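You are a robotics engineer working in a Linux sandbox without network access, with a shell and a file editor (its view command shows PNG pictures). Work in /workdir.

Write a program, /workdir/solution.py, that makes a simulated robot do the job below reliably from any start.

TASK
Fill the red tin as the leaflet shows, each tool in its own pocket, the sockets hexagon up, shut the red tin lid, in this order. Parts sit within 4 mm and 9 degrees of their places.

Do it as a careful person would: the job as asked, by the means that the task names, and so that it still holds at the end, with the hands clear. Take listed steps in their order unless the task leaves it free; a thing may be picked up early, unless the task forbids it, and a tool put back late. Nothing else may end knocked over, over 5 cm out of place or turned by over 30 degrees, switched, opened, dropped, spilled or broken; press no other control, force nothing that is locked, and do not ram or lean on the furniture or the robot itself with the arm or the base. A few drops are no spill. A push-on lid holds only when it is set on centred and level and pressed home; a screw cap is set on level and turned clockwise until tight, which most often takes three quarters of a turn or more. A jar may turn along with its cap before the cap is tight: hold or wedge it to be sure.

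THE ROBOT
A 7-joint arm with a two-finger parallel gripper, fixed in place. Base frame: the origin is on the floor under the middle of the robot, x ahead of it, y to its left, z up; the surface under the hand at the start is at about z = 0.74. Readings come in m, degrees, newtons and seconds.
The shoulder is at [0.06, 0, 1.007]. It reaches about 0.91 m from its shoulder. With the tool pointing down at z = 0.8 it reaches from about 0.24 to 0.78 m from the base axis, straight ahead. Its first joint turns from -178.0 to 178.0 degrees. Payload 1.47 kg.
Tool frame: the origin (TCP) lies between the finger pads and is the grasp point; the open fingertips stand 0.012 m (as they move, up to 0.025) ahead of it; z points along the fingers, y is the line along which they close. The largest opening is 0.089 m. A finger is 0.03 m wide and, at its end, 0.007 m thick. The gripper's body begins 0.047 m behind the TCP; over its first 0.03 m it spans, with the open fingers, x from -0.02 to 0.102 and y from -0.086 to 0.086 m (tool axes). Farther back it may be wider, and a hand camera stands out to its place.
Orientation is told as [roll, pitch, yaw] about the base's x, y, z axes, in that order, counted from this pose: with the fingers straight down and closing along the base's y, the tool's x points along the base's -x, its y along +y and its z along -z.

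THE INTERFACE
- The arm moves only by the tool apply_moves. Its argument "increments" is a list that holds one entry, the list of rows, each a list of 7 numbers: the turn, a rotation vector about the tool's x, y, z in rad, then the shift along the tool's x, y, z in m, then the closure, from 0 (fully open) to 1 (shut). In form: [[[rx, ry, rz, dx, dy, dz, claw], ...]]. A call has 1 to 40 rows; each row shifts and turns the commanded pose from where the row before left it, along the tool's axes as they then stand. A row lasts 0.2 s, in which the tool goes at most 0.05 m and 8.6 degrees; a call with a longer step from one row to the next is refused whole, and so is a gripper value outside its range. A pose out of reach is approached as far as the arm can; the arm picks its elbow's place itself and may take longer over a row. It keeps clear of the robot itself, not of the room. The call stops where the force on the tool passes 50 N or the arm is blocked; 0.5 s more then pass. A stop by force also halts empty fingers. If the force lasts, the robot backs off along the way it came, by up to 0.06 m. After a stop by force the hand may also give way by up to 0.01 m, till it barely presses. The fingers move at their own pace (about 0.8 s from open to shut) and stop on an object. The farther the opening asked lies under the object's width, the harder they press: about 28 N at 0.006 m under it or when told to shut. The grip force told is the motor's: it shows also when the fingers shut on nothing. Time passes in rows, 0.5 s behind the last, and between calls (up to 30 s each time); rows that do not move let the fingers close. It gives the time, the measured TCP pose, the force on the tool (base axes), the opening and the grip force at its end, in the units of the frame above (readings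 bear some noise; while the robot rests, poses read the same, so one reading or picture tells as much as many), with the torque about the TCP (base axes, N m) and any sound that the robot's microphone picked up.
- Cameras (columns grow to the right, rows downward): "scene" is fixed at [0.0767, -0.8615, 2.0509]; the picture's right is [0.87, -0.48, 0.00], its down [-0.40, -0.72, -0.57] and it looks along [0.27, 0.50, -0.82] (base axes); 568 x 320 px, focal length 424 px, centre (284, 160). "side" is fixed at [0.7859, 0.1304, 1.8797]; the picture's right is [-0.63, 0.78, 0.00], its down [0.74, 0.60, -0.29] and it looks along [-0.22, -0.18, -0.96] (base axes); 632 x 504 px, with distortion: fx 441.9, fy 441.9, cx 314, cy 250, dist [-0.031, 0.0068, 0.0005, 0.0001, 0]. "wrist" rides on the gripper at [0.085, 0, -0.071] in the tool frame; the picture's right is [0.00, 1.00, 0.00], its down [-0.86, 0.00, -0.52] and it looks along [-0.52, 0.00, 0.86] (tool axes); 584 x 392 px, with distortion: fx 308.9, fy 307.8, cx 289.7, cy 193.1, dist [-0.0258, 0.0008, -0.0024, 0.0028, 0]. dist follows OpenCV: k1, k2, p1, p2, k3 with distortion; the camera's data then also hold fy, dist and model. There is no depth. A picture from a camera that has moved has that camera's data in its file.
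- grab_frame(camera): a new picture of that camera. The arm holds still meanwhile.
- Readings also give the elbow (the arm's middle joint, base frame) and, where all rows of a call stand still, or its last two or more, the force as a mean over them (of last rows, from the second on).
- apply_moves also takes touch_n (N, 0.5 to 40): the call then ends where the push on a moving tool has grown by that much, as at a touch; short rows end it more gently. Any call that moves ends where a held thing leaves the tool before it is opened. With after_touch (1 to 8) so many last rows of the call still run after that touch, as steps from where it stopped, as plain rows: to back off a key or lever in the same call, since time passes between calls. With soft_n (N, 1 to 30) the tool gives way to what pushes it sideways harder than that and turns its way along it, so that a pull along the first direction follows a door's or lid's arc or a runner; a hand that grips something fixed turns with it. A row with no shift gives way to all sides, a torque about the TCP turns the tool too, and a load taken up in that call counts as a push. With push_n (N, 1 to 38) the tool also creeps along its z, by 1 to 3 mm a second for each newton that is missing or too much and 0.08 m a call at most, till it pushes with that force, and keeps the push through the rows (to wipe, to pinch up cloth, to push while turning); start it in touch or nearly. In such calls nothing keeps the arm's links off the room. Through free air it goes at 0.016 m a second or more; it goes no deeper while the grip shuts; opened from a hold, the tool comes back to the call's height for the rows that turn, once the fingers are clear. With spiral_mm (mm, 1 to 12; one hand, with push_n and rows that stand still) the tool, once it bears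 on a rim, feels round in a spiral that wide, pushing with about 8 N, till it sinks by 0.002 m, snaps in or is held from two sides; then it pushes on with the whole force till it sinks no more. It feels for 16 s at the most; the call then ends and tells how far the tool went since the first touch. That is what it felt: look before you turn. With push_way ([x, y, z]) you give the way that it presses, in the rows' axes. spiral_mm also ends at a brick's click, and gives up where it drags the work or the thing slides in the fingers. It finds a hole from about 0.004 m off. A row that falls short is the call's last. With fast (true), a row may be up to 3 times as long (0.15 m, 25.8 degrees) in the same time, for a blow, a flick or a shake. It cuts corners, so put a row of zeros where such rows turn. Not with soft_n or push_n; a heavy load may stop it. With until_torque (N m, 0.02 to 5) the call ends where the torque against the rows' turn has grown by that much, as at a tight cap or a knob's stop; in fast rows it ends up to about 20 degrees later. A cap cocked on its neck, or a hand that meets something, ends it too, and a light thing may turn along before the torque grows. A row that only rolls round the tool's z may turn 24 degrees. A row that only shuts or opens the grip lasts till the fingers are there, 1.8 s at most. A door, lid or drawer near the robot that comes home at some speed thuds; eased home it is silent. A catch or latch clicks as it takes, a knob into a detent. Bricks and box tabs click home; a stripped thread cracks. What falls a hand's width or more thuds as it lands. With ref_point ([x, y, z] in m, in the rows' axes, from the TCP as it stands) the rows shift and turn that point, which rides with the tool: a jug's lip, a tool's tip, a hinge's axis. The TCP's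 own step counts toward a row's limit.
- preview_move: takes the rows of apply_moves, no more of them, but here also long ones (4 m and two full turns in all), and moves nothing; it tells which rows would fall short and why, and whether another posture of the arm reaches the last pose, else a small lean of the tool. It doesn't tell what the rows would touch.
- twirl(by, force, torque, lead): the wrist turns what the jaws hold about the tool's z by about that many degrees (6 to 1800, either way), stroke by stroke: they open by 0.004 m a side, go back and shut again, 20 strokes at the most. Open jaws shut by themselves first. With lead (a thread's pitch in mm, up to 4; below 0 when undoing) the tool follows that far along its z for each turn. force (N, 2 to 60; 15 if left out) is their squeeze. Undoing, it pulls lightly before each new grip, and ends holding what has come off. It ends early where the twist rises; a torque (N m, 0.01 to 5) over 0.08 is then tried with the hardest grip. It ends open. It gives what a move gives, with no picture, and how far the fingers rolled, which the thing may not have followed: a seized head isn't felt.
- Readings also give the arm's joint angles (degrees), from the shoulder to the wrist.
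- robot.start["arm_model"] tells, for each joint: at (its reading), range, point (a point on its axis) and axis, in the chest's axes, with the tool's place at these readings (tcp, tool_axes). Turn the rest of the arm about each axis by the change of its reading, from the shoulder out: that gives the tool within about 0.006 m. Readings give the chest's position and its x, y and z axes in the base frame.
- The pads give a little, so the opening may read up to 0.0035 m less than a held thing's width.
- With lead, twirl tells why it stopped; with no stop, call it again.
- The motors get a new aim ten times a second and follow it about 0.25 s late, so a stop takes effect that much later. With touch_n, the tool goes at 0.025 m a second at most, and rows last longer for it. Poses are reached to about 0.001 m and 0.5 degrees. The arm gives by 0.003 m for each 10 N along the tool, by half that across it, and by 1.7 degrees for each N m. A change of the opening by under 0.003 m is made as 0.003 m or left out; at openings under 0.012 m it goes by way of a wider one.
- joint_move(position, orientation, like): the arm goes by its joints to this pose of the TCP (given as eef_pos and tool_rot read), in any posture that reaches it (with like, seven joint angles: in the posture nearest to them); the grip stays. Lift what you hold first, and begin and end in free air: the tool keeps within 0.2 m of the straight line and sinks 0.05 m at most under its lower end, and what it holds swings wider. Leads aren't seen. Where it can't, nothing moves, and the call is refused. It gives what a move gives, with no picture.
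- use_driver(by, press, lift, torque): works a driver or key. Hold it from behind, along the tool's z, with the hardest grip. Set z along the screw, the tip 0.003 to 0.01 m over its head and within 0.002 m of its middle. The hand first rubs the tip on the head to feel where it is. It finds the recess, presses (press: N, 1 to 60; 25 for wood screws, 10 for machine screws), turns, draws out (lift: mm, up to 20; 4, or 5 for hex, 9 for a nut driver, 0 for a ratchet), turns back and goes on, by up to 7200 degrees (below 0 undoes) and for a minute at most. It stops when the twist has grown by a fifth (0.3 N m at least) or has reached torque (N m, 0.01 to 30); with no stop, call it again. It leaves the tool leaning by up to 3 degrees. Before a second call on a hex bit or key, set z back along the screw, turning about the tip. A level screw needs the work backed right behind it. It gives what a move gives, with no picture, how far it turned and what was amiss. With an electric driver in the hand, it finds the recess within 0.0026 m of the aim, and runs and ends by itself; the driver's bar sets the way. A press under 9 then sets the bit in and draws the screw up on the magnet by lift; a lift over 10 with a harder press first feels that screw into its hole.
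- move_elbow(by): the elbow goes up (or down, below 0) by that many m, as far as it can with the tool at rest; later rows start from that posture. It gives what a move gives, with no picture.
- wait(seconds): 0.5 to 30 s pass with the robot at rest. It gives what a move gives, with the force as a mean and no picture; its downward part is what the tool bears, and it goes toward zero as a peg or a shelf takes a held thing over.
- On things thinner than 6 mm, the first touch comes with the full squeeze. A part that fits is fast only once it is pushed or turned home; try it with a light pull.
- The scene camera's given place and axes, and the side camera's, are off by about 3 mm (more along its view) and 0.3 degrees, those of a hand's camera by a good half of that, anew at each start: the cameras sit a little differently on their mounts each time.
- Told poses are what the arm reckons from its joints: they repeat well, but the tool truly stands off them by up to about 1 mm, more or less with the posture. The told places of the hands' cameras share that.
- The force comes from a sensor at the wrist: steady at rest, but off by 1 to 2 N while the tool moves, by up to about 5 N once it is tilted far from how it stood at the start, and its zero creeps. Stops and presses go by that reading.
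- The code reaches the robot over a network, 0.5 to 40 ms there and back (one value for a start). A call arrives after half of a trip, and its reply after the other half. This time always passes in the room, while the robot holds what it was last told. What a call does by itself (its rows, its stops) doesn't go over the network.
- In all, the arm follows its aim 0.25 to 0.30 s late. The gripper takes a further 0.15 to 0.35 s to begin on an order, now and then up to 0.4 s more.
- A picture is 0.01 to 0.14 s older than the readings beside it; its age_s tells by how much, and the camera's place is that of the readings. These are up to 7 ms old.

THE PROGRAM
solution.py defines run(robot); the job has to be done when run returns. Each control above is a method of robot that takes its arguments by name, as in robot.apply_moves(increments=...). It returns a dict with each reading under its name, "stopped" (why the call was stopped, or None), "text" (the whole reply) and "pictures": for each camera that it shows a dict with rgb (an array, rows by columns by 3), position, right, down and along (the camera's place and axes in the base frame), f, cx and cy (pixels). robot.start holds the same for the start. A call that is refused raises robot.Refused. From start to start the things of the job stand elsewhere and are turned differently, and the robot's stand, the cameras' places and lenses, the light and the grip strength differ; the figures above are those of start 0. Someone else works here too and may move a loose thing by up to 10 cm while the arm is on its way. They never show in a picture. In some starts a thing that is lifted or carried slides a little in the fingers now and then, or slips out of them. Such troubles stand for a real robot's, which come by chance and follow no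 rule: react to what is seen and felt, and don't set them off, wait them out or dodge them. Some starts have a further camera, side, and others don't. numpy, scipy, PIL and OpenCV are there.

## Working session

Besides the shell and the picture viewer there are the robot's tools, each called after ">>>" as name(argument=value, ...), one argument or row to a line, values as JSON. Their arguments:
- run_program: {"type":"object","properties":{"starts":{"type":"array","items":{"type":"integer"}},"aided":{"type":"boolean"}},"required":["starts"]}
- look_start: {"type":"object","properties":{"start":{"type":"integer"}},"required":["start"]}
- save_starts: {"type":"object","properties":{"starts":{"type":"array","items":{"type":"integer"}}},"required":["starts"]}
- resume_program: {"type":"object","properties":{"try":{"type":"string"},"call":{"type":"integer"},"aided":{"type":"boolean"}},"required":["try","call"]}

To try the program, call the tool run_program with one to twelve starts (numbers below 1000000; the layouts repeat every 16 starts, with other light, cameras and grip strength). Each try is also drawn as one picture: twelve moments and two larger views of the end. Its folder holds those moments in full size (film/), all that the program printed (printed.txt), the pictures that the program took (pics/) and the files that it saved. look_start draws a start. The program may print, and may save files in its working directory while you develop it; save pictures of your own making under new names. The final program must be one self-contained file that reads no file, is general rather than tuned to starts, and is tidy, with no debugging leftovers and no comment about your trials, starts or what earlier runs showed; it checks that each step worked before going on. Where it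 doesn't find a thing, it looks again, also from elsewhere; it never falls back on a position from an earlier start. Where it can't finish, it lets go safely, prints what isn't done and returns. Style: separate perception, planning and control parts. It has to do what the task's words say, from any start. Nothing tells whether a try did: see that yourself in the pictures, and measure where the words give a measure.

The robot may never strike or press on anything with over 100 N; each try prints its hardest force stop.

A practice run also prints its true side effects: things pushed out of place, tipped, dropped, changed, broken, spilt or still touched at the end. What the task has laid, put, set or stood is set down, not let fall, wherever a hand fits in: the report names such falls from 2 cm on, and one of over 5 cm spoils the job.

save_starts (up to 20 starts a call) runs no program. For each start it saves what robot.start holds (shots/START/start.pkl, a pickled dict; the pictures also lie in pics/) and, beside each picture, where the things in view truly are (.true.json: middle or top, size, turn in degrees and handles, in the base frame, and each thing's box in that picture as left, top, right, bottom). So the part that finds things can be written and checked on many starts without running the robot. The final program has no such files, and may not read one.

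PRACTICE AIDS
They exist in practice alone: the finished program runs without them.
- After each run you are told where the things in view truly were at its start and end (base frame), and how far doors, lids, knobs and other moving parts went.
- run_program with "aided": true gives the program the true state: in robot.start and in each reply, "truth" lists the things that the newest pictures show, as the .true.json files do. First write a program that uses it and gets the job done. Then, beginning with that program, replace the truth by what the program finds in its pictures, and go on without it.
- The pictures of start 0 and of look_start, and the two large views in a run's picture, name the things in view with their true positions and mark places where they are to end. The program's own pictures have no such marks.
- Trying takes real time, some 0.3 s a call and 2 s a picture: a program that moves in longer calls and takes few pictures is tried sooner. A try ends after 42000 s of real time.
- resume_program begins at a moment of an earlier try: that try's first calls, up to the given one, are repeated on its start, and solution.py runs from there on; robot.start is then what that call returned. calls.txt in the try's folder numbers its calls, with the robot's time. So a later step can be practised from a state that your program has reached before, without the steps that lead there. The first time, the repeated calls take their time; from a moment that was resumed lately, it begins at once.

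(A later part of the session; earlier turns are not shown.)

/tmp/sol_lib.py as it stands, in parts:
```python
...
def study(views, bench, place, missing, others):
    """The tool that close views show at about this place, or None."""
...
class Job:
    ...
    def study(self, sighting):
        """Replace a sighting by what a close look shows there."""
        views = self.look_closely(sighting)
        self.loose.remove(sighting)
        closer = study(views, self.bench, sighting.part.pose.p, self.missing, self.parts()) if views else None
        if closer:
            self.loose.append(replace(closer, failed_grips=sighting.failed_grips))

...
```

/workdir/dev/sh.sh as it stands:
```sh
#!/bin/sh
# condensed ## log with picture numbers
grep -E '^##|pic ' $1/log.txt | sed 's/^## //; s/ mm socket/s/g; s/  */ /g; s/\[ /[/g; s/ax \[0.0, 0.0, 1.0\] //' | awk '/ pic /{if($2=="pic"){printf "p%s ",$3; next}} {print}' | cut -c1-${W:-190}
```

```bash
cd /workdir; for s in 0 17 18 19; do echo "== $s"; W=175 dev/sh.sh runs/022_start$s | sed 's/^\(p[0-9]* \)\(p[0-9]* \)*/\1/' | grep -E "SCENARIO|DRAG|SETBACK|NOPLAN|study.*(bit|NOTHING)|checkseat|CRASH|survey" | grep -v "tilt 0 *$" | cut -c1-165 | head -42; done
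```

```text
== 0
p7 survey 20 loose, 19 missing, rough: large rat[26 -199]; long exte[-128 -235]; small rat[14 -252]; 19 mm soc[-144 125]; 11 
SCENARIO red bit -52 110
p40 survey 21 loose, 19 missing, rough: large rat[26 -199]; long exte[-128 -235]; small rat[14 -252]; 19 mm soc[-144 125]; 
p54 study 4 views red bit [-53.5 117.5 -4.8] ax [0.04, 0.98, -0.19] | true red bit e [-0.1 -1.5 -0.8] yaw -90.0 tilt 99 
plan_step NOPLAN red bit [-53.5 117.5 -4.8] ax [0.04, 0.98, -0.19] | true red bit e [-0.1 -1.5 -0.8] yaw -90.0 tilt 99 
plan_drag DRAG red bit [-53.5 117.5 -4.8] ax [0.04, 0.98, -0.19] | true red bit e [-0.1 -1.5 -0.8] yaw -90.0 tilt 99 tool [90. -0. 35.] pull [0. -59.7 -0. ] 
p58 study 4 views NOTHING at [-53.8 69.5 -4.8] 
p62 survey 22 loose, 19 missing, rough: large rat[26 -199]; long exte[-128 -235]; small rat[14 -252]; 19 mm soc[-144 125]; 
p76 study 4 views red bit [-51.6 114.6 -4.6] ax [-0.13, 0.97, -0.23] | true red bit e [0.8 -1.4 -0.6] yaw -90.0 tilt 100 
plan_step NOPLAN red bit [-51.6 114.6 -4.6] ax [-0.13, 0.97, -0.23] | true red bit e [0.8 -1.4 -0.6] yaw -90.0 tilt 100 
plan_drag DRAG red bit [-51.6 114.6 -4.6] ax [-0.13, 0.97, -0.23] | true red bit e [0.8 -1.4 -0.6] yaw -90.0 tilt 100 tool [90. -0. 35.] pull [0. -56.8 -0. ] 
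p84 study 4 views red bit [-54.7 74.3 -4.5] ax [-0.14, 0.98, 0.17] | true red bit e [0.7 -0.7 -0.5] yaw 58.0 tilt 72 
SETBACK redbit the fingers did not close on the tool as they should call 255 pic 88 ['pick_up', 'carry_out', 'put_away', '_put2']
p89 study 4 views red bit [-52.9 74.5 -4.8] ax [-0.15, 0.98, 0.16] | true red bit e [0.5 -0.5 -0.7] yaw 109.0 tilt 71 
p94 study 4 views red bit [9.6 220. -14.3] ax [-0.0, 1.0, -0.0] | true red bit e [0. -1. -0.3] yaw -44.0 tilt 90 
SCENARIO yellow bit -20 10
SCENARIO green bit 14 5
p115 survey 20 loose, 17 missing, rough: large rat[26 -199]; long exte[-128 -235]; small rat[14 -252]; 19 mm s
p129 study 4 views red bit [16.2 13.7 -4.1] ax [-0.06, 1.0, -0.02] | true green bit e [-0.4 -0.3 -0.1] yaw -176.0 tilt 90 
p133 study 4 views red bit [-22.3 19.2 -2.8] ax [0.04, 1.0, -0.03] | true yellow bit e [0.1 -0.8 0.3] yaw 178.0 tilt 90 
plan_step NOPLAN red bit [16.2 13.7 -4.1] ax [-0.06, 1.0, -0.02] | true green bit e [-0.4 -0.3 -0.1] yaw -176.0 tilt 90 
plan_drag NODRAG red bit [16.2 13.7 -4.1] ax [-0.06, 1.0, -0.02] | true green bit e [-0.4 -0.3 -0.1] yaw -176.0 tilt 90 
SCENARIO blue bit 112 215
plan_step NOPLAN orange bit [-22.3 19.2 -2.8] ax [0.04, 1.0, -0.03] | true yellow bit e [0.1 -0.8 0.3] yaw 178.0 tilt 90 
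CRASH Traceback (most recent call last): | File "solution.py", line 2105, in run | try: _run(SPY[0]) | ~~~~^^^^^^^^ | File "solution.py", line 2016, in run | job.fil
== 17
p7 survey 19 loose, 19 missing, rough: large rat[25 -200]; small rat[14 -252]; long exte[-135 -147]; 22 mm soc[78 281]; 19 mm
SCENARIO red bit 14 112
p40 survey 19 loose, 19 missing, rough: large rat[25 -200]; small rat[14 -252]; long exte[-135 -147]; 22 mm soc[78 281]; 19
p54 study 4 views red bit [13.6 119.9 -5.1] ax [0.05, 1.0, 0.06] | true red bit e [-0. -1.1 -1. ] yaw 178.0 tilt 90 
plan_step NOPLAN red bit [13.6 119.9 -5.1] ax [0.05, 1.0, 0.06] | true red bit e [-0. -1.1 -1. ] yaw 178.0 tilt 90 
plan_drag DRAG red bit [13.6 119.9 -5.1] ax [0.05, 1.0, 0.06] | true red bit e [-0. -1.1 -1. ] yaw 178.0 tilt 90 tool [90. 0. 35.] pull [-0. -61.9 -0. ] 
SETBACK redbit there is no clear way for the arm call 156 pic 57 ['go', 'draw_out', 'put_away', '_put2']
p58 study 4 views red bit [13.7 119.8 -4.7] ax [0.05, 1.0, 0.04] | true red bit e [0.1 -1.2 -0.6] yaw 178.0 tilt 90 
plan_step NOPLAN red bit [13.7 119.8 -4.7] ax [0.05, 1.0, 0.04] | true red bit e [0.1 -1.2 -0.6] yaw 178.0 tilt 90 
plan_drag DRAG red bit [13.7 119.8 -4.7] ax [0.05, 1.0, 0.04] | true red bit e [0.1 -1.2 -0.6] yaw 178.0 tilt 90 tool [90. 0. 35.] pull [-0. -61.8 -0. ] 
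SETBACK redbit there is no clear way for the arm call 167 pic 61 ['go', 'draw_out', 'put_away', '_put2']
p62 study 4 views red bit [13.8 120. -4.4] ax [0.04, 1.0, 0.05] | true red bit e [0.2 -1. -0.3] yaw 178.0 tilt 90 
plan_step NOPLAN red bit [13.8 120. -4.4] ax [0.04, 1.0, 0.05] | true red bit e [0.2 -1. -0.3] yaw 178.0 tilt 90 
plan_drag DRAG red bit [13.8 120. -4.4] ax [0.04, 1.0, 0.05] | true red bit e [0.2 -1. -0.3] yaw 178.0 tilt 90 tool [90. 0. 35.] pull [-0. -62.1 -0. ] 
SETBACK redbit there is no clear way for the arm call 178 pic 65 ['go', 'draw_out', 'put_away', '_put2']
p66 study 4 views red bit [13.7 119.9 -4.7] ax [0.04, 1.0, 0.05] | true red bit e [0.1 -1.1 -0.6] yaw 178.0 tilt 90 
plan_step NOPLAN red bit [13.7 119.9 -4.7] ax [0.04, 1.0, 0.05] | true red bit e [0.1 -1.1 -0.6] yaw 178.0 tilt 90 
plan_drag DRAG red bit [13.7 119.9 -4.7] ax [0.04, 1.0, 0.05] | true red bit e [0.1 -1.1 -0.6] yaw 178.0 tilt 90 tool [90. 0. 35.] pull [-0. -61.9 -0. ] 
SETBACK redbit there is no clear way for the arm call 189 pic 69 ['go', 'draw_out', 'put_away', '_put2']
p70 study 4 views red bit [13.8 119.9 -4.5] ax [0.04, 1.0, 0.06] | true red bit e [0.2 -1.1 -0.4] yaw 178.0 tilt 90 
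plan_step NOPLAN red bit [13.8 119.9 -4.5] ax [0.04, 1.0, 0.06] | true red bit e [0.2 -1.1 -0.4] yaw 178.0 tilt 90 
plan_drag DRAG red bit [13.8 119.9 -4.5] ax [0.04, 1.0, 0.06] | true red bit e [0.2 -1.1 -0.4] yaw 178.0 tilt 90 tool [90. 0. 35.] pull [-0. -61.9 -0. ] 
SETBACK redbit there is no clear way for the arm call 200 pic 73 ['go', 'draw_out', 'put_away', '_put2']
p74 study 4 views red bit [13.8 120. -4.6] ax [0.05, 1.0, 0.05] | true red bit e [0.2 -1. -0.5] yaw 178.0 tilt 90 
plan_step NOPLAN red bit [13.8 120. -4.6] ax [0.05, 1.0, 0.05] | true red bit e [0.2 -1. -0.5] yaw 178.0 tilt 90 
plan_drag DRAG red bit [13.8 120. -4.6] ax [0.05, 1.0, 0.05] | true red bit e [0.2 -1. -0.5] yaw 178.0 tilt 90 tool [90. 0. 35.] pull [-0. -62. -0.] 
SETBACK redbit there is no clear way for the arm call 211 pic 77 ['go', 'draw_out', 'put_away', '_put2']
p78 study 4 views red bit [13.6 119.9 -4.5] ax [0.04, 1.0, 0.05] | true red bit e [0. -1.1 -0.4] yaw 178.0 tilt 90 
plan_step NOPLAN red bit [13.6 119.9 -4.5] ax [0.04, 1.0, 0.05] | true red bit e [0. -1.1 -0.4] yaw 178.0 tilt 90 
plan_drag DRAG red bit [13.6 119.9 -4.5] ax [0.04, 1.0, 0.05] | true red bit e [0. -1.1 -0.4] yaw 178.0 tilt 90 tool [90. 0. 35.] pull [-0. -61.9 -0. ] 
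SETBACK redbit there is no clear way for the arm call 222 pic 81 ['go', 'draw_out', 'put_away', '_put2']
p82 study 4 views red bit [13.7 119.9 -4.7] ax [0.05, 1.0, 0.06] | true red bit e [0.1 -1.1 -0.6] yaw 178.0 tilt 90 
plan_step NOPLAN red bit [13.7 119.9 -4.7] ax [0.05, 1.0, 0.06] | true red bit e [0.1 -1.1 -0.6] yaw 178.0 tilt 90 
plan_drag DRAG red bit [13.7 119.9 -4.7] ax [0.05, 1.0, 0.06] | true red bit e [0.1 -1.1 -0.6] yaw 178.0 tilt 90 tool [90. 0. 35.] pull [-0. -61.9 -0. ] 
SETBACK redbit there is no clear way for the arm call 233 pic 85 ['go', 'draw_out', 'put_away', '_put2']
p86 study 4 views red bit [13.8 119.8 -4.5] ax [0.05, 1.0, 0.04] | true red bit e [0.2 -1.2 -0.4] yaw 178.0 tilt 90 
plan_step NOPLAN red bit [13.8 119.8 -4.5] ax [0.05, 1.0, 0.04] | true red bit e [0.2 -1.2 -0.4] yaw 178.0 tilt 90 
plan_drag DRAG red bit [13.8 119.8 -4.5] ax [0.05, 1.0, 0.04] | true red bit e [0.2 -1.2 -0.4] yaw 178.0 tilt 90 tool [90. 0. 35.] pull [-0. -61.8 -0. ] 
SETBACK redbit there is no clear way for the arm call 244 pic 89 ['go', 'draw_out', 'put_away', '_put2']
p90 study 4 views red bit [13.8 119.7 -4.8] ax [0.05, 1.0, 0.05] | true red bit e [0.2 -1.2 -0.7] yaw 178.0 tilt 90 
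plan_step NOPLAN red bit [13.8 119.7 -4.8] ax [0.05, 1.0, 0.05] | true red bit e [0.2 -1.2 -0.7] yaw 178.0 tilt 90 
plan_drag DRAG red bit [13.8 119.7 -4.8] ax [0.05, 1.0, 0.05] | true red bit e [0.2 -1.2 -0.7] yaw 178.0 tilt 90 tool [90. 0. 35.] pull [-0. -61.8 -0. ] 
== 18
p7 survey 19 loose, 19 missing, rough: long exte[12 -295]; large rat[26 -200]; small rat[14 -252]; 22 mm soc[26 288]; short e
SCENARIO red bit 14 112
p40 survey 20 loose, 19 missing, rough: long exte[12 -295]; large rat[26 -200]; small rat[14 -252]; 22 mm soc[26 288]; shor
p54 study 4 views red bit [13.6 119.8 -4.9] ax [-0.0, 1.0, 0.0] | true red bit e [-0.7 0. -1.1] yaw 180.0 tilt 90 
plan_step NOPLAN red bit [13.6 119.8 -4.9] ax [-0.0, 1.0, 0.0] | true red bit e [-0.7 0. -1.1] yaw 180.0 tilt 90 
plan_drag NODRAG red bit [13.6 119.8 -4.9] ax [-0.0, 1.0, 0.0] | true red bit e [-0.7 0. -1.1] yaw 180.0 tilt 90 
SCENARIO yellow bit -52 5
p59 survey 20 loose, 19 missing, rough: long exte[12 -295]; large rat[26 -200]; small rat[14 -252]; 22 mm soc[26 288]; shor
p73 study 4 views red bit [-54.1 12.8 -2.6] ax [0.07, 1.0, -0.03] | true yellow bit e [-0.3 -0. -0.9] yaw -180.0 tilt 90 
plan_step NOPLAN red bit [-54.1 12.8 -2.6] ax [0.07, 1.0, -0.03] | true yellow bit e [-0.3 -0. -0.9] yaw -180.0 tilt 90 
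plan_drag DRAG red bit [-54.1 12.8 -2.6] ax [0.07, 1.0, -0.03] | true yellow bit e [-0.3 -0. -0.9] yaw -180.0 tilt 90 tool [90. 0. 35.] pull [-0.1 45.2 0. ] 
p77 study 4 views red bit [-53.8 41.3 -7.4] ax [0.14, 0.99, -0.0] | true yellow bit e [-0. 0.4 1.4] yaw -180.0 tilt 90 
plan_step NOPLAN red bit [-53.8 41.3 -7.4] ax [0.14, 0.99, -0.0] | true yellow bit e [-0. 0.4 1.4] yaw -180.0 tilt 90 
plan_drag DRAG red bit [-53.8 41.3 -7.4] ax [0.14, 0.99, -0.0] | true yellow bit e [-0. 0.4 1.4] yaw -180.0 tilt 90 tool [90. 0. 35.] pull [-0. 16.6 0. ] 
p81 study 4 views red bit [-53.9 43.6 -7.4] ax [0.14, 0.99, -0.0] | true yellow bit e [-0.1 -0.3 1.4] yaw -180.0 tilt 90 
plan_step NOPLAN red bit [-53.9 43.6 -7.4] ax [0.14, 0.99, -0.0] | true yellow bit e [-0.1 -0.3 1.4] yaw -180.0 tilt 90 
plan_drag DRAG red bit [-53.9 43.6 -7.4] ax [0.14, 0.99, -0.0] | true yellow bit e [-0.1 -0.3 1.4] yaw -180.0 tilt 90 tool [90. 0. 35.] pull [-0. 14.3 0. ] 
p85 study 4 views red bit [-53.8 43.6 -7.4] ax [0.14, 0.99, -0.0] | true yellow bit e [-0. -0.2 1.4] yaw -180.0 tilt 90 
plan_step NOPLAN red bit [-53.8 43.6 -7.4] ax [0.14, 0.99, -0.0] | true yellow bit e [-0. -0.2 1.4] yaw -180.0 tilt 90 
plan_drag DRAG red bit [-53.8 43.6 -7.4] ax [0.14, 0.99, -0.0] | true yellow bit e [-0. -0.2 1.4] yaw -180.0 tilt 90 tool [90. 0. 35.] pull [-0. 14.3 0. ] 
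p89 study 4 views red bit [-54. 43.6 -7.4] ax [0.14, 0.99, -0.0] | true yellow bit e [-0.2 -0.3 1.3] yaw -180.0 tilt 90 
plan_step NOPLAN red bit [-54. 43.6 -7.4] ax [0.14, 0.99, -0.0] | true yellow bit e [-0.2 -0.3 1.3] yaw -180.0 tilt 90 
plan_drag DRAG red bit [-54. 43.6 -7.4] ax [0.14, 0.99, -0.0] | true yellow bit e [-0.2 -0.3 1.3] yaw -180.0 tilt 90 tool [90. 0. 35.] pull [-0. 14.4 0. ] 
p93 study 4 views red bit [-53.9 43.6 -7.4] ax [0.14, 0.99, -0.0] | true yellow bit e [-0.1 -0.2 1.4] yaw -180.0 tilt 90 
plan_step NOPLAN red bit [-53.9 43.6 -7.4] ax [0.14, 0.99, -0.0] | true yellow bit e [-0.1 -0.2 1.4] yaw -180.0 tilt 90 
plan_drag DRAG red bit [-53.9 43.6 -7.4] ax [0.14, 0.99, -0.0] | true yellow bit e [-0.1 -0.2 1.4] yaw -180.0 tilt 90 tool [90. 0. 35.] pull [-0. 14.3 0. ] 
p97 study 4 views red bit [-54. 43.8 -7.4] ax [0.15, 0.99, -0.0] | true yellow bit e [-0.2 -0. 1.4] yaw -180.0 tilt 90 
plan_step NOPLAN red bit [-54. 43.8 -7.4] ax [0.15, 0.99, -0.0] | true yellow bit e [-0.2 -0. 1.4] yaw -180.0 tilt 90 
plan_drag DRAG red bit [-54. 43.8 -7.4] ax [0.15, 0.99, -0.0] | true yellow bit e [-0.2 -0. 1.4] yaw -180.0 tilt 90 tool [90. 0. 35.] pull [-0. 14.1 0. ] 
p101 study 4 views red bit [-54.1 43.8 -7.3] ax [0.14, 0.99, -0.0] | true yellow bit e [-0.3 -0.1 1.4] yaw -180.0 tilt 90 
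plan_step NOPLAN red bit [-54.1 43.8 -7.3] ax [0.14, 0.99, -0.0] | true yellow bit e [-0.3 -0.1 1.4] yaw -180.0 tilt 90 
plan_drag DRAG red bit [-54.1 43.8 -7.3] ax [0.14, 0.99, -0.0] | true yellow bit e [-0.3 -0.1 1.4] yaw -180.0 tilt 90 tool [90. 0. 35.] pull [-0. 14.1 0. ] 
p105 study 4 views red bit [-54.2 43.8 -7.4] ax [0.15, 0.99, -0.0] | true yellow bit e [-0.4 -0.1 1.4] yaw -180.0 tilt 90 
plan_step NOPLAN red bit [-54.2 43.8 -7.4] ax [0.15, 0.99, -0.0] | true yellow bit e [-0.4 -0.1 1.4] yaw -180.0 tilt 90 
plan_drag DRAG red bit [-54.2 43.8 -7.4] ax [0.15, 0.99, -0.0] | true yellow bit e [-0.4 -0.1 1.4] yaw -180.0 tilt 90 tool [90. 0. 35.] pull [-0. 14.1 0. ] 
p109 study 4 views red bit [-54.1 43.7 -7.4] ax [0.15, 0.99, -0.0] | true yellow bit e [-0.3 -0.2 1.3] yaw -180.0 tilt 90 
plan_step NOPLAN red bit [-54.1 43.7 -7.4] ax [0.15, 0.99, -0.0] | true yellow bit e [-0.3 -0.2 1.3] yaw -180.0 tilt 90 
plan_drag DRAG red bit [-54.1 43.7 -7.4] ax [0.15, 0.99, -0.0] | true yellow bit e [-0.3 -0.2 1.3] yaw -180.0 tilt 90 tool [90. 0. 35.] pull [-0. 14.3 0. ] 
p113 study 4 views red bit [-54.2 43.7 -7.4] ax [0.14, 0.99, -0.0] | true yellow bit e [-0.3 -0.2 1.4] yaw -180.0 tilt 90 
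plan_step NOPLAN red bit [-54.2 43.7 -7.4] ax [0.14, 0.99, -0.0] | true yellow bit e [-0.3 -0.2 1.4] yaw -180.0 tilt 90 
plan_drag DRAG red bit [-54.2 43.7 -7.4] ax [0.14, 0.99, -0.0] | true yellow bit e [-0.3 -0.2 1.4] yaw -180.0 tilt 90 tool [90. 0. 35.] pull [-0. 14.3 0. ] 
p117 study 4 views red bit [-54.1 43.8 -7.4] ax [0.15, 0.99, -0.0] | true yellow bit e [-0.3 -0.1 1.4] yaw -180.0 tilt 90 
== 19
p7 survey 19 loose, 19 missing, rough: large rat[25 -199]; long exte[12 -295]; small rat[14 -252]; 19 mm soc[-136 145]; 22 mm
SCENARIO red bit 14 112
p40 survey 19 loose, 19 missing, rough: large rat[25 -199]; long exte[12 -295]; small rat[14 -252]; 19 mm soc[-136 145]; 22
p54 study 4 views red bit [11.7 120.2 -4.2] ax [0.01, 1.0, 0.02] | true red bit e [-0.7 -0.6 -0.2] yaw -127.0 tilt 90 
plan_step NOPLAN red bit [11.7 120.2 -4.2] ax [0.01, 1.0, 0.02] | true red bit e [-0.7 -0.6 -0.2] yaw -127.0 tilt 90 
plan_drag DRAG red bit [11.7 120.2 -4.2] ax [0.01, 1.0, 0.02] | true red bit e [-0.7 -0.6 -0.2] yaw -127.0 tilt 90 tool [90. 0. 35.] pull [-0.1 -62.2 -0. ] 
SETBACK redbit there is no clear way for the arm call 153 pic 57 ['go', 'draw_out', 'put_away', '_put2']
p58 study 4 views red bit [11.9 120.1 -4.1] ax [0.02, 1.0, 0.02] | true red bit e [-0.4 -0.6 -0.1] yaw -127.0 tilt 90 
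plan_step NOPLAN red bit [11.9 120.1 -4.1] ax [0.02, 1.0, 0.02] | true red bit e [-0.4 -0.6 -0.1] yaw -127.0 tilt 90 
plan_drag DRAG red bit [11.9 120.1 -4.1] ax [0.02, 1.0, 0.02] | true red bit e [-0.4 -0.6 -0.1] yaw -127.0 tilt 90 tool [90. 0. 35.] pull [-0.1 -62.1 -0. ] 
SETBACK redbit there is no clear way for the arm call 166 pic 61 ['go', 'draw_out', 'put_away', '_put2']
p62 study 4 views red bit [11.9 120. -4.4] ax [0.03, 1.0, 0.0] | true red bit e [-0.4 -0.8 -0.4] yaw -127.0 tilt 90 
plan_step NOPLAN red bit [11.9 120. -4.4] ax [0.03, 1.0, 0.0] | true red bit e [-0.4 -0.8 -0.4] yaw -127.0 tilt 90 
plan_drag DRAG red bit [11.9 120. -4.4] ax [0.03, 1.0, 0.0] | true red bit e [-0.4 -0.8 -0.4] yaw -127.0 tilt 90 tool [90. 0. 35.] pull [-0.1 -62. -0. ] 
SETBACK redbit there is no clear way for the arm call 179 pic 65 ['go', 'draw_out', 'put_away', '_put2']
p66 study 4 views red bit [11.8 120.4 -4.1] ax [0.02, 1.0, 0.02] | true red bit e [-0.6 -0.3 -0.1] yaw -127.0 tilt 90 
plan_step NOPLAN red bit [11.8 120.4 -4.1] ax [0.02, 1.0, 0.02] | true red bit e [-0.6 -0.3 -0.1] yaw -127.0 tilt 90 
plan_drag DRAG red bit [11.8 120.4 -4.1] ax [0.02, 1.0, 0.02] | true red bit e [-0.6 -0.3 -0.1] yaw -127.0 tilt 90 tool [90. 0. 35.] pull [-0.1 -62.4 -0. ] 
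SETBACK redbit there is no clear way for the arm call 192 pic 69 ['go', 'draw_out', 'put_away', '_put2']
p70 study 4 views red bit [11.9 120.2 -4.3] ax [0.03, 1.0, 0.0] | true red bit e [-0.4 -0.6 -0.2] yaw -127.0 tilt 90 
plan_step NOPLAN red bit [11.9 120.2 -4.3] ax [0.03, 1.0, 0.0] | true red bit e [-0.4 -0.6 -0.2] yaw -127.0 tilt 90 
plan_drag DRAG red bit [11.9 120.2 -4.3] ax [0.03, 1.0, 0.0] | true red bit e [-0.4 -0.6 -0.2] yaw -127.0 tilt 90 tool [90. 0. 35.] pull [-0.1 -62.2 -0. ] 
SETBACK redbit there is no clear way for the arm call 205 pic 73 ['go', 'draw_out', 'put_away', '_put2']
p74 study 4 views red bit [11.8 120.2 -4.1] ax [0.02, 1.0, 0.02] | true red bit e [-0.5 -0.6 -0.1] yaw -127.0 tilt 90 
plan_step NOPLAN red bit [11.8 120.2 -4.1] ax [0.02, 1.0, 0.02] | true red bit e [-0.5 -0.6 -0.1] yaw -127.0 tilt 90 
plan_drag DRAG red bit [11.8 120.2 -4.1] ax [0.02, 1.0, 0.02] | true red bit e [-0.5 -0.6 -0.1] yaw -127.0 tilt 90 tool [90. 0. 35.] pull [-0.1 -62.2 -0. ] 
SETBACK redbit there is no clear way for the arm call 218 pic 77 ['go', 'draw_out', 'put_away', '_put2']
p78 study 4 views red bit [11.8 120.2 -4.3] ax [0.02, 1.0, 0.0] | true red bit e [-0.5 -0.6 -0.3] yaw -127.0 tilt 90 
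plan_step NOPLAN red bit [11.8 120.2 -4.3] ax [0.02, 1.0, 0.0] | true red bit e [-0.5 -0.6 -0.3] yaw -127.0 tilt 90 
plan_drag DRAG red bit [11.8 120.2 -4.3] ax [0.02, 1.0, 0.0] | true red bit e [-0.5 -0.6 -0.3] yaw -127.0 tilt 90 tool [90. 0. 35.] pull [-0.1 -62.2 -0. ] 
SETBACK redbit there is no clear way for the arm call 231 pic 81 ['go', 'draw_out', 'put_away', '_put2']
p82 study 4 views red bit [11.9 120.2 -4.2] ax [0.01, 1.0, 0.01] | true red bit e [-0.4 -0.6 -0.2] yaw -127.0 tilt 90 
plan_step NOPLAN red bit [11.9 120.2 -4.2] ax [0.01, 1.0, 0.01] | true red bit e [-0.4 -0.6 -0.2] yaw -127.0 tilt 90 
plan_drag DRAG red bit [11.9 120.2 -4.2] ax [0.01, 1.0, 0.01] | true red bit e [-0.4 -0.6 -0.2] yaw -127.0 tilt 90 tool [90. 0. 35.] pull [-0.1 -62.2 -0. ] 
SETBACK redbit there is no clear way for the arm call 244 pic 85 ['go', 'draw_out', 'put_away', '_put2']
p86 study 4 views red bit [11.9 120.1 -4.4] ax [0.03, 1.0, 0.0] | true red bit e [-0.4 -0.7 -0.3] yaw -127.0 tilt 90 
plan_step NOPLAN red bit [11.9 120.1 -4.4] ax [0.03, 1.0, 0.0] | true red bit e [-0.4 -0.7 -0.3] yaw -127.0 tilt 90 
plan_drag DRAG red bit [11.9 120.1 -4.4] ax [0.03, 1.0, 0.0] | true red bit e [-0.4 -0.7 -0.3] yaw -127.0 tilt 90 tool [90. 0. 35.] pull [-0.1 -62.1 -0. ] 
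SETBACK redbit there is no clear way for the arm call 257 pic 89 ['go', 'draw_out', 'put_away', '_put2']
p90 study 4 views red bit [11.9 120.1 -4. ] ax [0.02, 1.0, 0.03] | true red bit e [-0.4 -0.6 -0. ] yaw -127.0 tilt 90 
plan_step NOPLAN red bit [11.9 120.1 -4. ] ax [0.02, 1.0, 0.03] | true red bit e [-0.4 -0.6 -0. ] yaw -127.0 tilt 90 
plan_drag DRAG red bit [11.9 120.1 -4. ] ax [0.02, 1.0, 0.03] | true red bit e [-0.4 -0.6 -0. ] yaw -127.0 tilt 90 tool [90. 0. 35.] pull [-0.1 -62.1 -0. ] 
```

```bash
cd /workdir && cat > dev/sc.sh <<'E'
#!/bin/sh
for d in "$@"; do echo "== $d"; grep '^##' $d/log.txt | cut -c4- | sed 's/  */ /g; s/\[ /[/g; s/| true.*tilt [0-9]* / /; s/ ax \[/ [/; s/\[[^]]*\] goal.*//' | grep -E "SCENARIO|DRAG|SETBACK|NOPLAN|plan_step|study.*NOTHING|checkseat|CRASH" | python3 -c "
import sys,re
seen={};out=[]
for l in sys.stdin:
    w=l.split()
    if w[0]=='SCENARIO': out.append('\n'+' '.join(w[1:])+':'); seen={}; continue
    n=[round(float(x)) for x in re.findall(r'-?\d+\.\d*',l)]
    if w[0]=='plan_step': t={'NOPLAN':'noplan%s'%n[:3]}.get(w[1],w[1]+str(n[:3]))
    elif w[0]=='plan_drag': t='nodrag' if w[1]=='NODRAG' else 'drag%s%s'%(n[-6:-3],n[-3:-1])
    elif w[0]=='SETBACK': t='!'+' '.join(w[3:7])
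    elif w[0]=='in_its_seat': t='NOTSEATED' if 'NOTSE' in l else 'seated'
    elif w[0]=='study': t='nothing'
    else: t=l[-300:]
    t=t.replace(', ',','); k=re.sub(r'\d\b','',t); seen[k]=seen.get(k,0)+1
    if seen[k]<3: out.append(t)
print(' '.join(out))"; done
E
chmod +x dev/sc.sh; dev/sc.sh runs/022*
```

```text
== runs/022_start0
SEAT[-120,0,0] 
red bit -52 110: noplan[-54,118,-5] drag[90,0,35][0,-60] nothing noplan[-52,115,-5] drag[90,0,35][0,-57] VIA[98,-4,0] !fingers did not close VIA[98,-3,0] VIA[90,60,0] SEAT[135,0,0] seated SEAT[90,0,0] 
yellow bit -20 10: SEAT[90,0,0] seated SEAT[-180,0,0] 
green bit 14 5: noplan[16,14,-4] nodrag SEAT[-90,0,0] 
blue bit 112 215: nodrag noplan[-22,19,-3] 22,in fill | if not s.pick_up(sighting,t): continue | ~~~~~~~~~^^^^^^^^^^^^ | File "solution.py",line 1763,in pick_up | self.go(transfer.pick.moved(-transfer.pick.z * APPROACH),self.scene(sighting),transfer.opening) | ^^^^^^^^^^^^^ | AttributeError: 'NoneType' object has no attribute 'pick' | 

== runs/022_start17
SEAT[180,0,0] 
red bit 14 112: noplan[14,120,-5] drag[90,0,35][0,-62] !is no clear way noplan[14,120,-5] drag[90,0,35][0,-62] !is no clear way SEAT[90,0,0] 
yellow bit -52 5: noplan[-53,6,-3] drag[90,0,35][0,52] noplan[-53,41,-7] drag[90,0,35][0,17] noplan[-53,42,-8] drag[90,0,35][0,16] SEAT[-105,0,0] 
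green bit -20 105: noplan[-19,110,-3] drag[90,0,35][0,-52] noplan[-20,76,-4] drag[90,0,35][0,-18] noplan[-18,74,-5] drag[90,0,35][0,-16] noplan[-17,72,-5] noplan[-16,66,-6] drag[30,0,0][25,0] nothing noplan[-16,66,-6] drag[30,0,0][25,0] nothing SEAT[75,0,0] !fingers did not close noplan[4,63,-7] drag[30,0,0][-25,0] SEAT[-90,0,0] 
blue bit 115 200: SEAT[-120,0,0] !is no clear way SEAT[150,0,0] seated SEAT[90,0,0] 
white bit 14 -33:
== runs/022_start18
SEAT[-90,0,0] 
red bit 14 112: noplan[14,120,-5] nodrag SEAT[-120,6,0] 
yellow bit -52 5: noplan[-54,13,-3] drag[90,0,35][0,45] noplan[-54,41,-7] drag[90,0,35][0,17] noplan[-54,44,-7] drag[90,0,35][0,14] SEAT[-120,0,0] 
green bit -20 105: noplan[-22,114,-3] drag[90,0,35][0,-56] noplan[-16,72,-5] drag[90,0,35][0,-14] nothing nothing SEAT[-90,0,0] !is no clear way SEAT[-120,0,0] seated SEAT[90,0,0] !is no clear way SEAT[90,0,0] seated SEAT[90,-6,0] 
white bit 14 -33:
== runs/022_start19
SEAT[-105,0,0] 
red bit 14 112: noplan[12,120,-4] drag[90,0,35][0,-62] !is no clear way noplan[12,120,-4] drag[90,0,35][0,-62] !is no clear way SEAT[90,0,0] 
yellow bit -52 5: noplan[-55,14,-2] drag[90,0,35][0,44] noplan[-54,41,-7] drag[90,0,35][0,17] noplan[-54,41,-7] drag[90,0,35][0,17] VIA[89,-6,0] !fingers did not close VIA[-90,-6,0] !fingers did not close VIA[-93,-6,0] VIA[-92,0,0] VIA[-90,60,0] SEAT[90,0,0] seated SEAT[-90,0,0] 
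green bit -20 105: noplan[-20,112,-3] drag[90,0,35][0,-54] noplan[-17,95,-3] drag[90,0,35][0,-37] VIA[-90,0,0] VIA[89,60,0] SEAT[90,0,0] seated SEAT[-90,0,0] 
blue bit 115 200: drag[105,35,20][0,25] noplan[114,234,-14] drag[90,0,0][-38,92] nothing noplan[114,240,-14] drag[90,0,0][-35,35] nothing noplan[117,240,-13] drag[90,0,0][-35,35] SEAT[180,0,0] !is no clear way SEAT[180,0,0] seated SEAT[90,0,0] 
white bit 14 -33: noplan[14,-25,-5] nodrag
```

```bash
cd /workdir && awk '/SCENARIO blue/{f=1} f' runs/022_start19/log.txt | grep -A11 "plan_drag DRAG" | sed 's/  */ /g; s/\[[-0-9, ]*\] *\(stopped.\{12\}\)\?.*$/ \1/; s/{.touch_n.: /{/' | grep -v " pic " | cut -c1-200 | head -40
```

```text
## plan_drag DRAG red bit [113.5 209.8 -13.9] ax [-0.05, 1.0, 0.02] | true blue bit e [ 0.2 -1.1 0.1] yaw -14.0 tilt 90 tool [105. 35. 20.] pull [ 0. 25. 0.] 
841 apply 1 t 1725.1 [0.6224, 0.0275, 0.8438] [0.0, 0.1, 89.8] F [-0.6, 1.9, -1.5] w 0.0888 0.1  
842 apply 1 t 1726.8 [0.6224, 0.0276, 0.8438] [0.0, 0.1, 89.8] F [-0.5, 1.9, -1.5] w 0.0 22.8  
843 apply 15 t 1730.4 [0.676, 0.0447, 0.8172] [20.0, 35.1, 105.0] F [-1.7, 2.6, -1.7] w 0.0 22.7  
844 apply 8 {3.0} t 1732.5 [0.6699, 0.0245, 0.7925] [20.0, 35.1, 105.0] F [-1.5, 2.5, -2.0] w 0.0 22.6  
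845 apply 8 {3.0} t 1734.4 [0.6705, 0.025, 0.7867] [20.0, 35.1, 105.0] F [-1.3, 2.7, -1.4] w 0.0 22.8  stopped in row 7: t
846 apply 3 t 1735.5 [0.6705, 0.0251, 0.7866] [19.9, 35.2, 105.0] F [-2.1, 2.1, 1.5] w 0.0 22.6  
847 apply 5 {15} t 1737.1 [0.67, 0.0499, 0.7866] [19.9, 35.2, 105.0] F [-1.5, 1.7, 2.0] w 0.0 23.3  
848 apply 5 t 1738.6 [0.676, 0.0698, 0.8147] [20.0, 35.1, 105.0] F [-1.6, 2.7, -1.8] w 0.0 22.4  
849 move_ 0 {'by': 0.2} t 1739.7 [0.6763, 0.0702, 0.8151] [19.9, 35.1, 105.0] F [-1.6, 2.9, -2.0] w 0.0 22.4  
850 apply 3 t 1740.8 [0.6759, 0.0697, 0.8263] [20.0, 35.1, 105.0] F [-1.8, 2.6, -1.7] w 0.0 22.6  
851 apply 1 t 1742.6 [0.6759, 0.0697, 0.8263] [20.0, 35.1, 105.0] F [-1.8, 2.8, -1.7] w 0.0888 0.0  
--
## plan_drag DRAG red bit [114.3 233.8 -14. ] ax [-0.03, 1.0, 0.01] | true blue bit e [ 0.1 -0.1 0. ] yaw -14.0 tilt 90 tool [90. 0. 0.] pull [-38.3 92.4 0. ] 
860 move_ 0 {'by': 0.2} t 1763.2 [0.6634, 0.052, 0.8223] [0.0, 0.1, -90.2] F [-0.6, 1.8, -2.3] w 0.0888 0.1  
861 apply 1 t 1764.0 [0.6634, 0.0518, 0.8221] [0.0, 0.1, -90.3] F [-0.9, 1.8, -2.2] w 0.0888 0.0  
862 apply 1 t 1765.8 [0.6634, 0.0518, 0.822] [0.0, 0.1, -90.3] F [-0.9, 1.7, -2.1] w 0.0 20.6  
863 apply 29 t 1772.1 [0.6647, 0.0464, 0.8203] [-0.2, 0.0, 89.9] F [-0.9, 2.1, -1.9] w 0.0 20.8  
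864 apply 9 {3.0} t 1774.5 [0.6643, 0.0466, 0.787] [-0.2, 0.0, 89.9] F [-0.5, 1.6, -1.6] w 0.0 21.0  
865 apply 8 {3.0} t 1776.3 [0.6649, 0.0465, 0.7827] [-0.2, 0.0, 89.9] F [-0.5, 1.8, -1.4] w 0.0 20.7  stopped in row 7: t
866 apply 3 t 1777.4 [0.6651, 0.0465, 0.7826] [-0.3, 0.0, 89.9] F [-0.4, 1.7, 0.4] w 0.0 21.1  
867 apply 20 {15} t 1782.0 [0.6265, 0.1383, 0.7804] [-0.2, 0.0, 89.9] F [-0.6, 2.0, -1.9] w 0.0 20.5  
868 apply 6 t 1783.7 [0.6272, 0.1381, 0.8176] [-0.2, 0.0, 89.9] F [-0.7, 1.7, -2.1] w 0.0 20.7  
869 apply 1 t 1784.5 [0.6272, 0.1381, 0.8174] [-0.2, 0.0, 89.9] F [-0.7, 1.6, -2.0] w 0.0 20.8  
870 apply 1 t 1786.3 [0.6272, 0.1381, 0.8174] [-0.2, 0.0, 89.9] F [-0.7, 1.6, -2.0] w 0.0888 0.0  
--
## plan_drag DRAG red bit [114. 239.6 -13.9] ax [-0.01, 1.0, 0.02] | true blue bit e [-0.2 -0.3 0.1] yaw -15.0 tilt 90 tool [90. 0. 0.] pull [-35.4 35.4 0. ] 
919 apply 1 t 1876.5 [0.6673, 0.0612, 0.8224] [0.1, 0.0, -90.0] F [-0.9, 1.6, -1.5] w 0.0888 0.1  
920 apply 1 t 1878.4 [0.6673, 0.0611, 0.8224] [0.1, 0.0, -90.0] F [-0.9, 1.5, -1.7] w 0.0 23.2  
921 apply 29 t 1884.8 [0.6643, 0.053, 0.8199] [0.1, 0.0, 90.2] F [-0.8, 1.5, -1.4] w 0.0 22.1  
922 apply 9 {3.0} t 1887.1 [0.6643, 0.0523, 0.787] [0.1, 0.0, 90.2] F [-0.9, 1.7, -1.5] w 0.0 22.6  
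923 apply 8 {3.0} t 1888.9 [0.665, 0.0527, 0.7825] [0.1, 0.0, 90.2] F [-1.0, 1.6, -0.9] w 0.0 22.0  stopped in row 6: t
924 apply 3 t 1890.1 [0.665, 0.0529, 0.7825] [0.0, 0.0, 90.2] F [-1.6, 1.3, 2.2] w 0.0 22.4  
925 apply 11 {15} t 1892.8 [0.6284, 0.0879, 0.7813] [0.1, 0.0, 90.2] F [-0.9, 1.9, -1.7] w 0.0 22.7  
926 apply 6 t 1894.6 [0.6291, 0.0875, 0.8176] [0.1, 0.0, 90.2] F [-1.1, 1.6, -1.7] w 0.0 22.7  
927 apply 1 t 1895.3 [0.6291, 0.0876, 0.8174] [0.1, 0.0, 90.2] F [-1.2, 1.6, -1.6] w 0.0 22.9  
928 apply 1 t 1897.1 [0.6291, 0.0876, 0.8175] [0.1, 0.0, 90.2] F [-1.1, 1.6, -1.6] w 0.0883 0.1  
929 apply 9 t 1899.4 [0.6111, 0.1461, 0.8218] [0.1, -0.2, 45.0] F [-1.0, 1.8, -1.6] w 0.0883 0.0  
--
## plan_drag DRAG red bit [117.1 240.1 -13.4] ax [0.05, 1.0, 0.04] | true blue bit e [-0.1 -0.8 0.6] yaw -15.0 tilt 90 tool [90. 0. 0.] pull [-35.4 35.4 0. ] 
```

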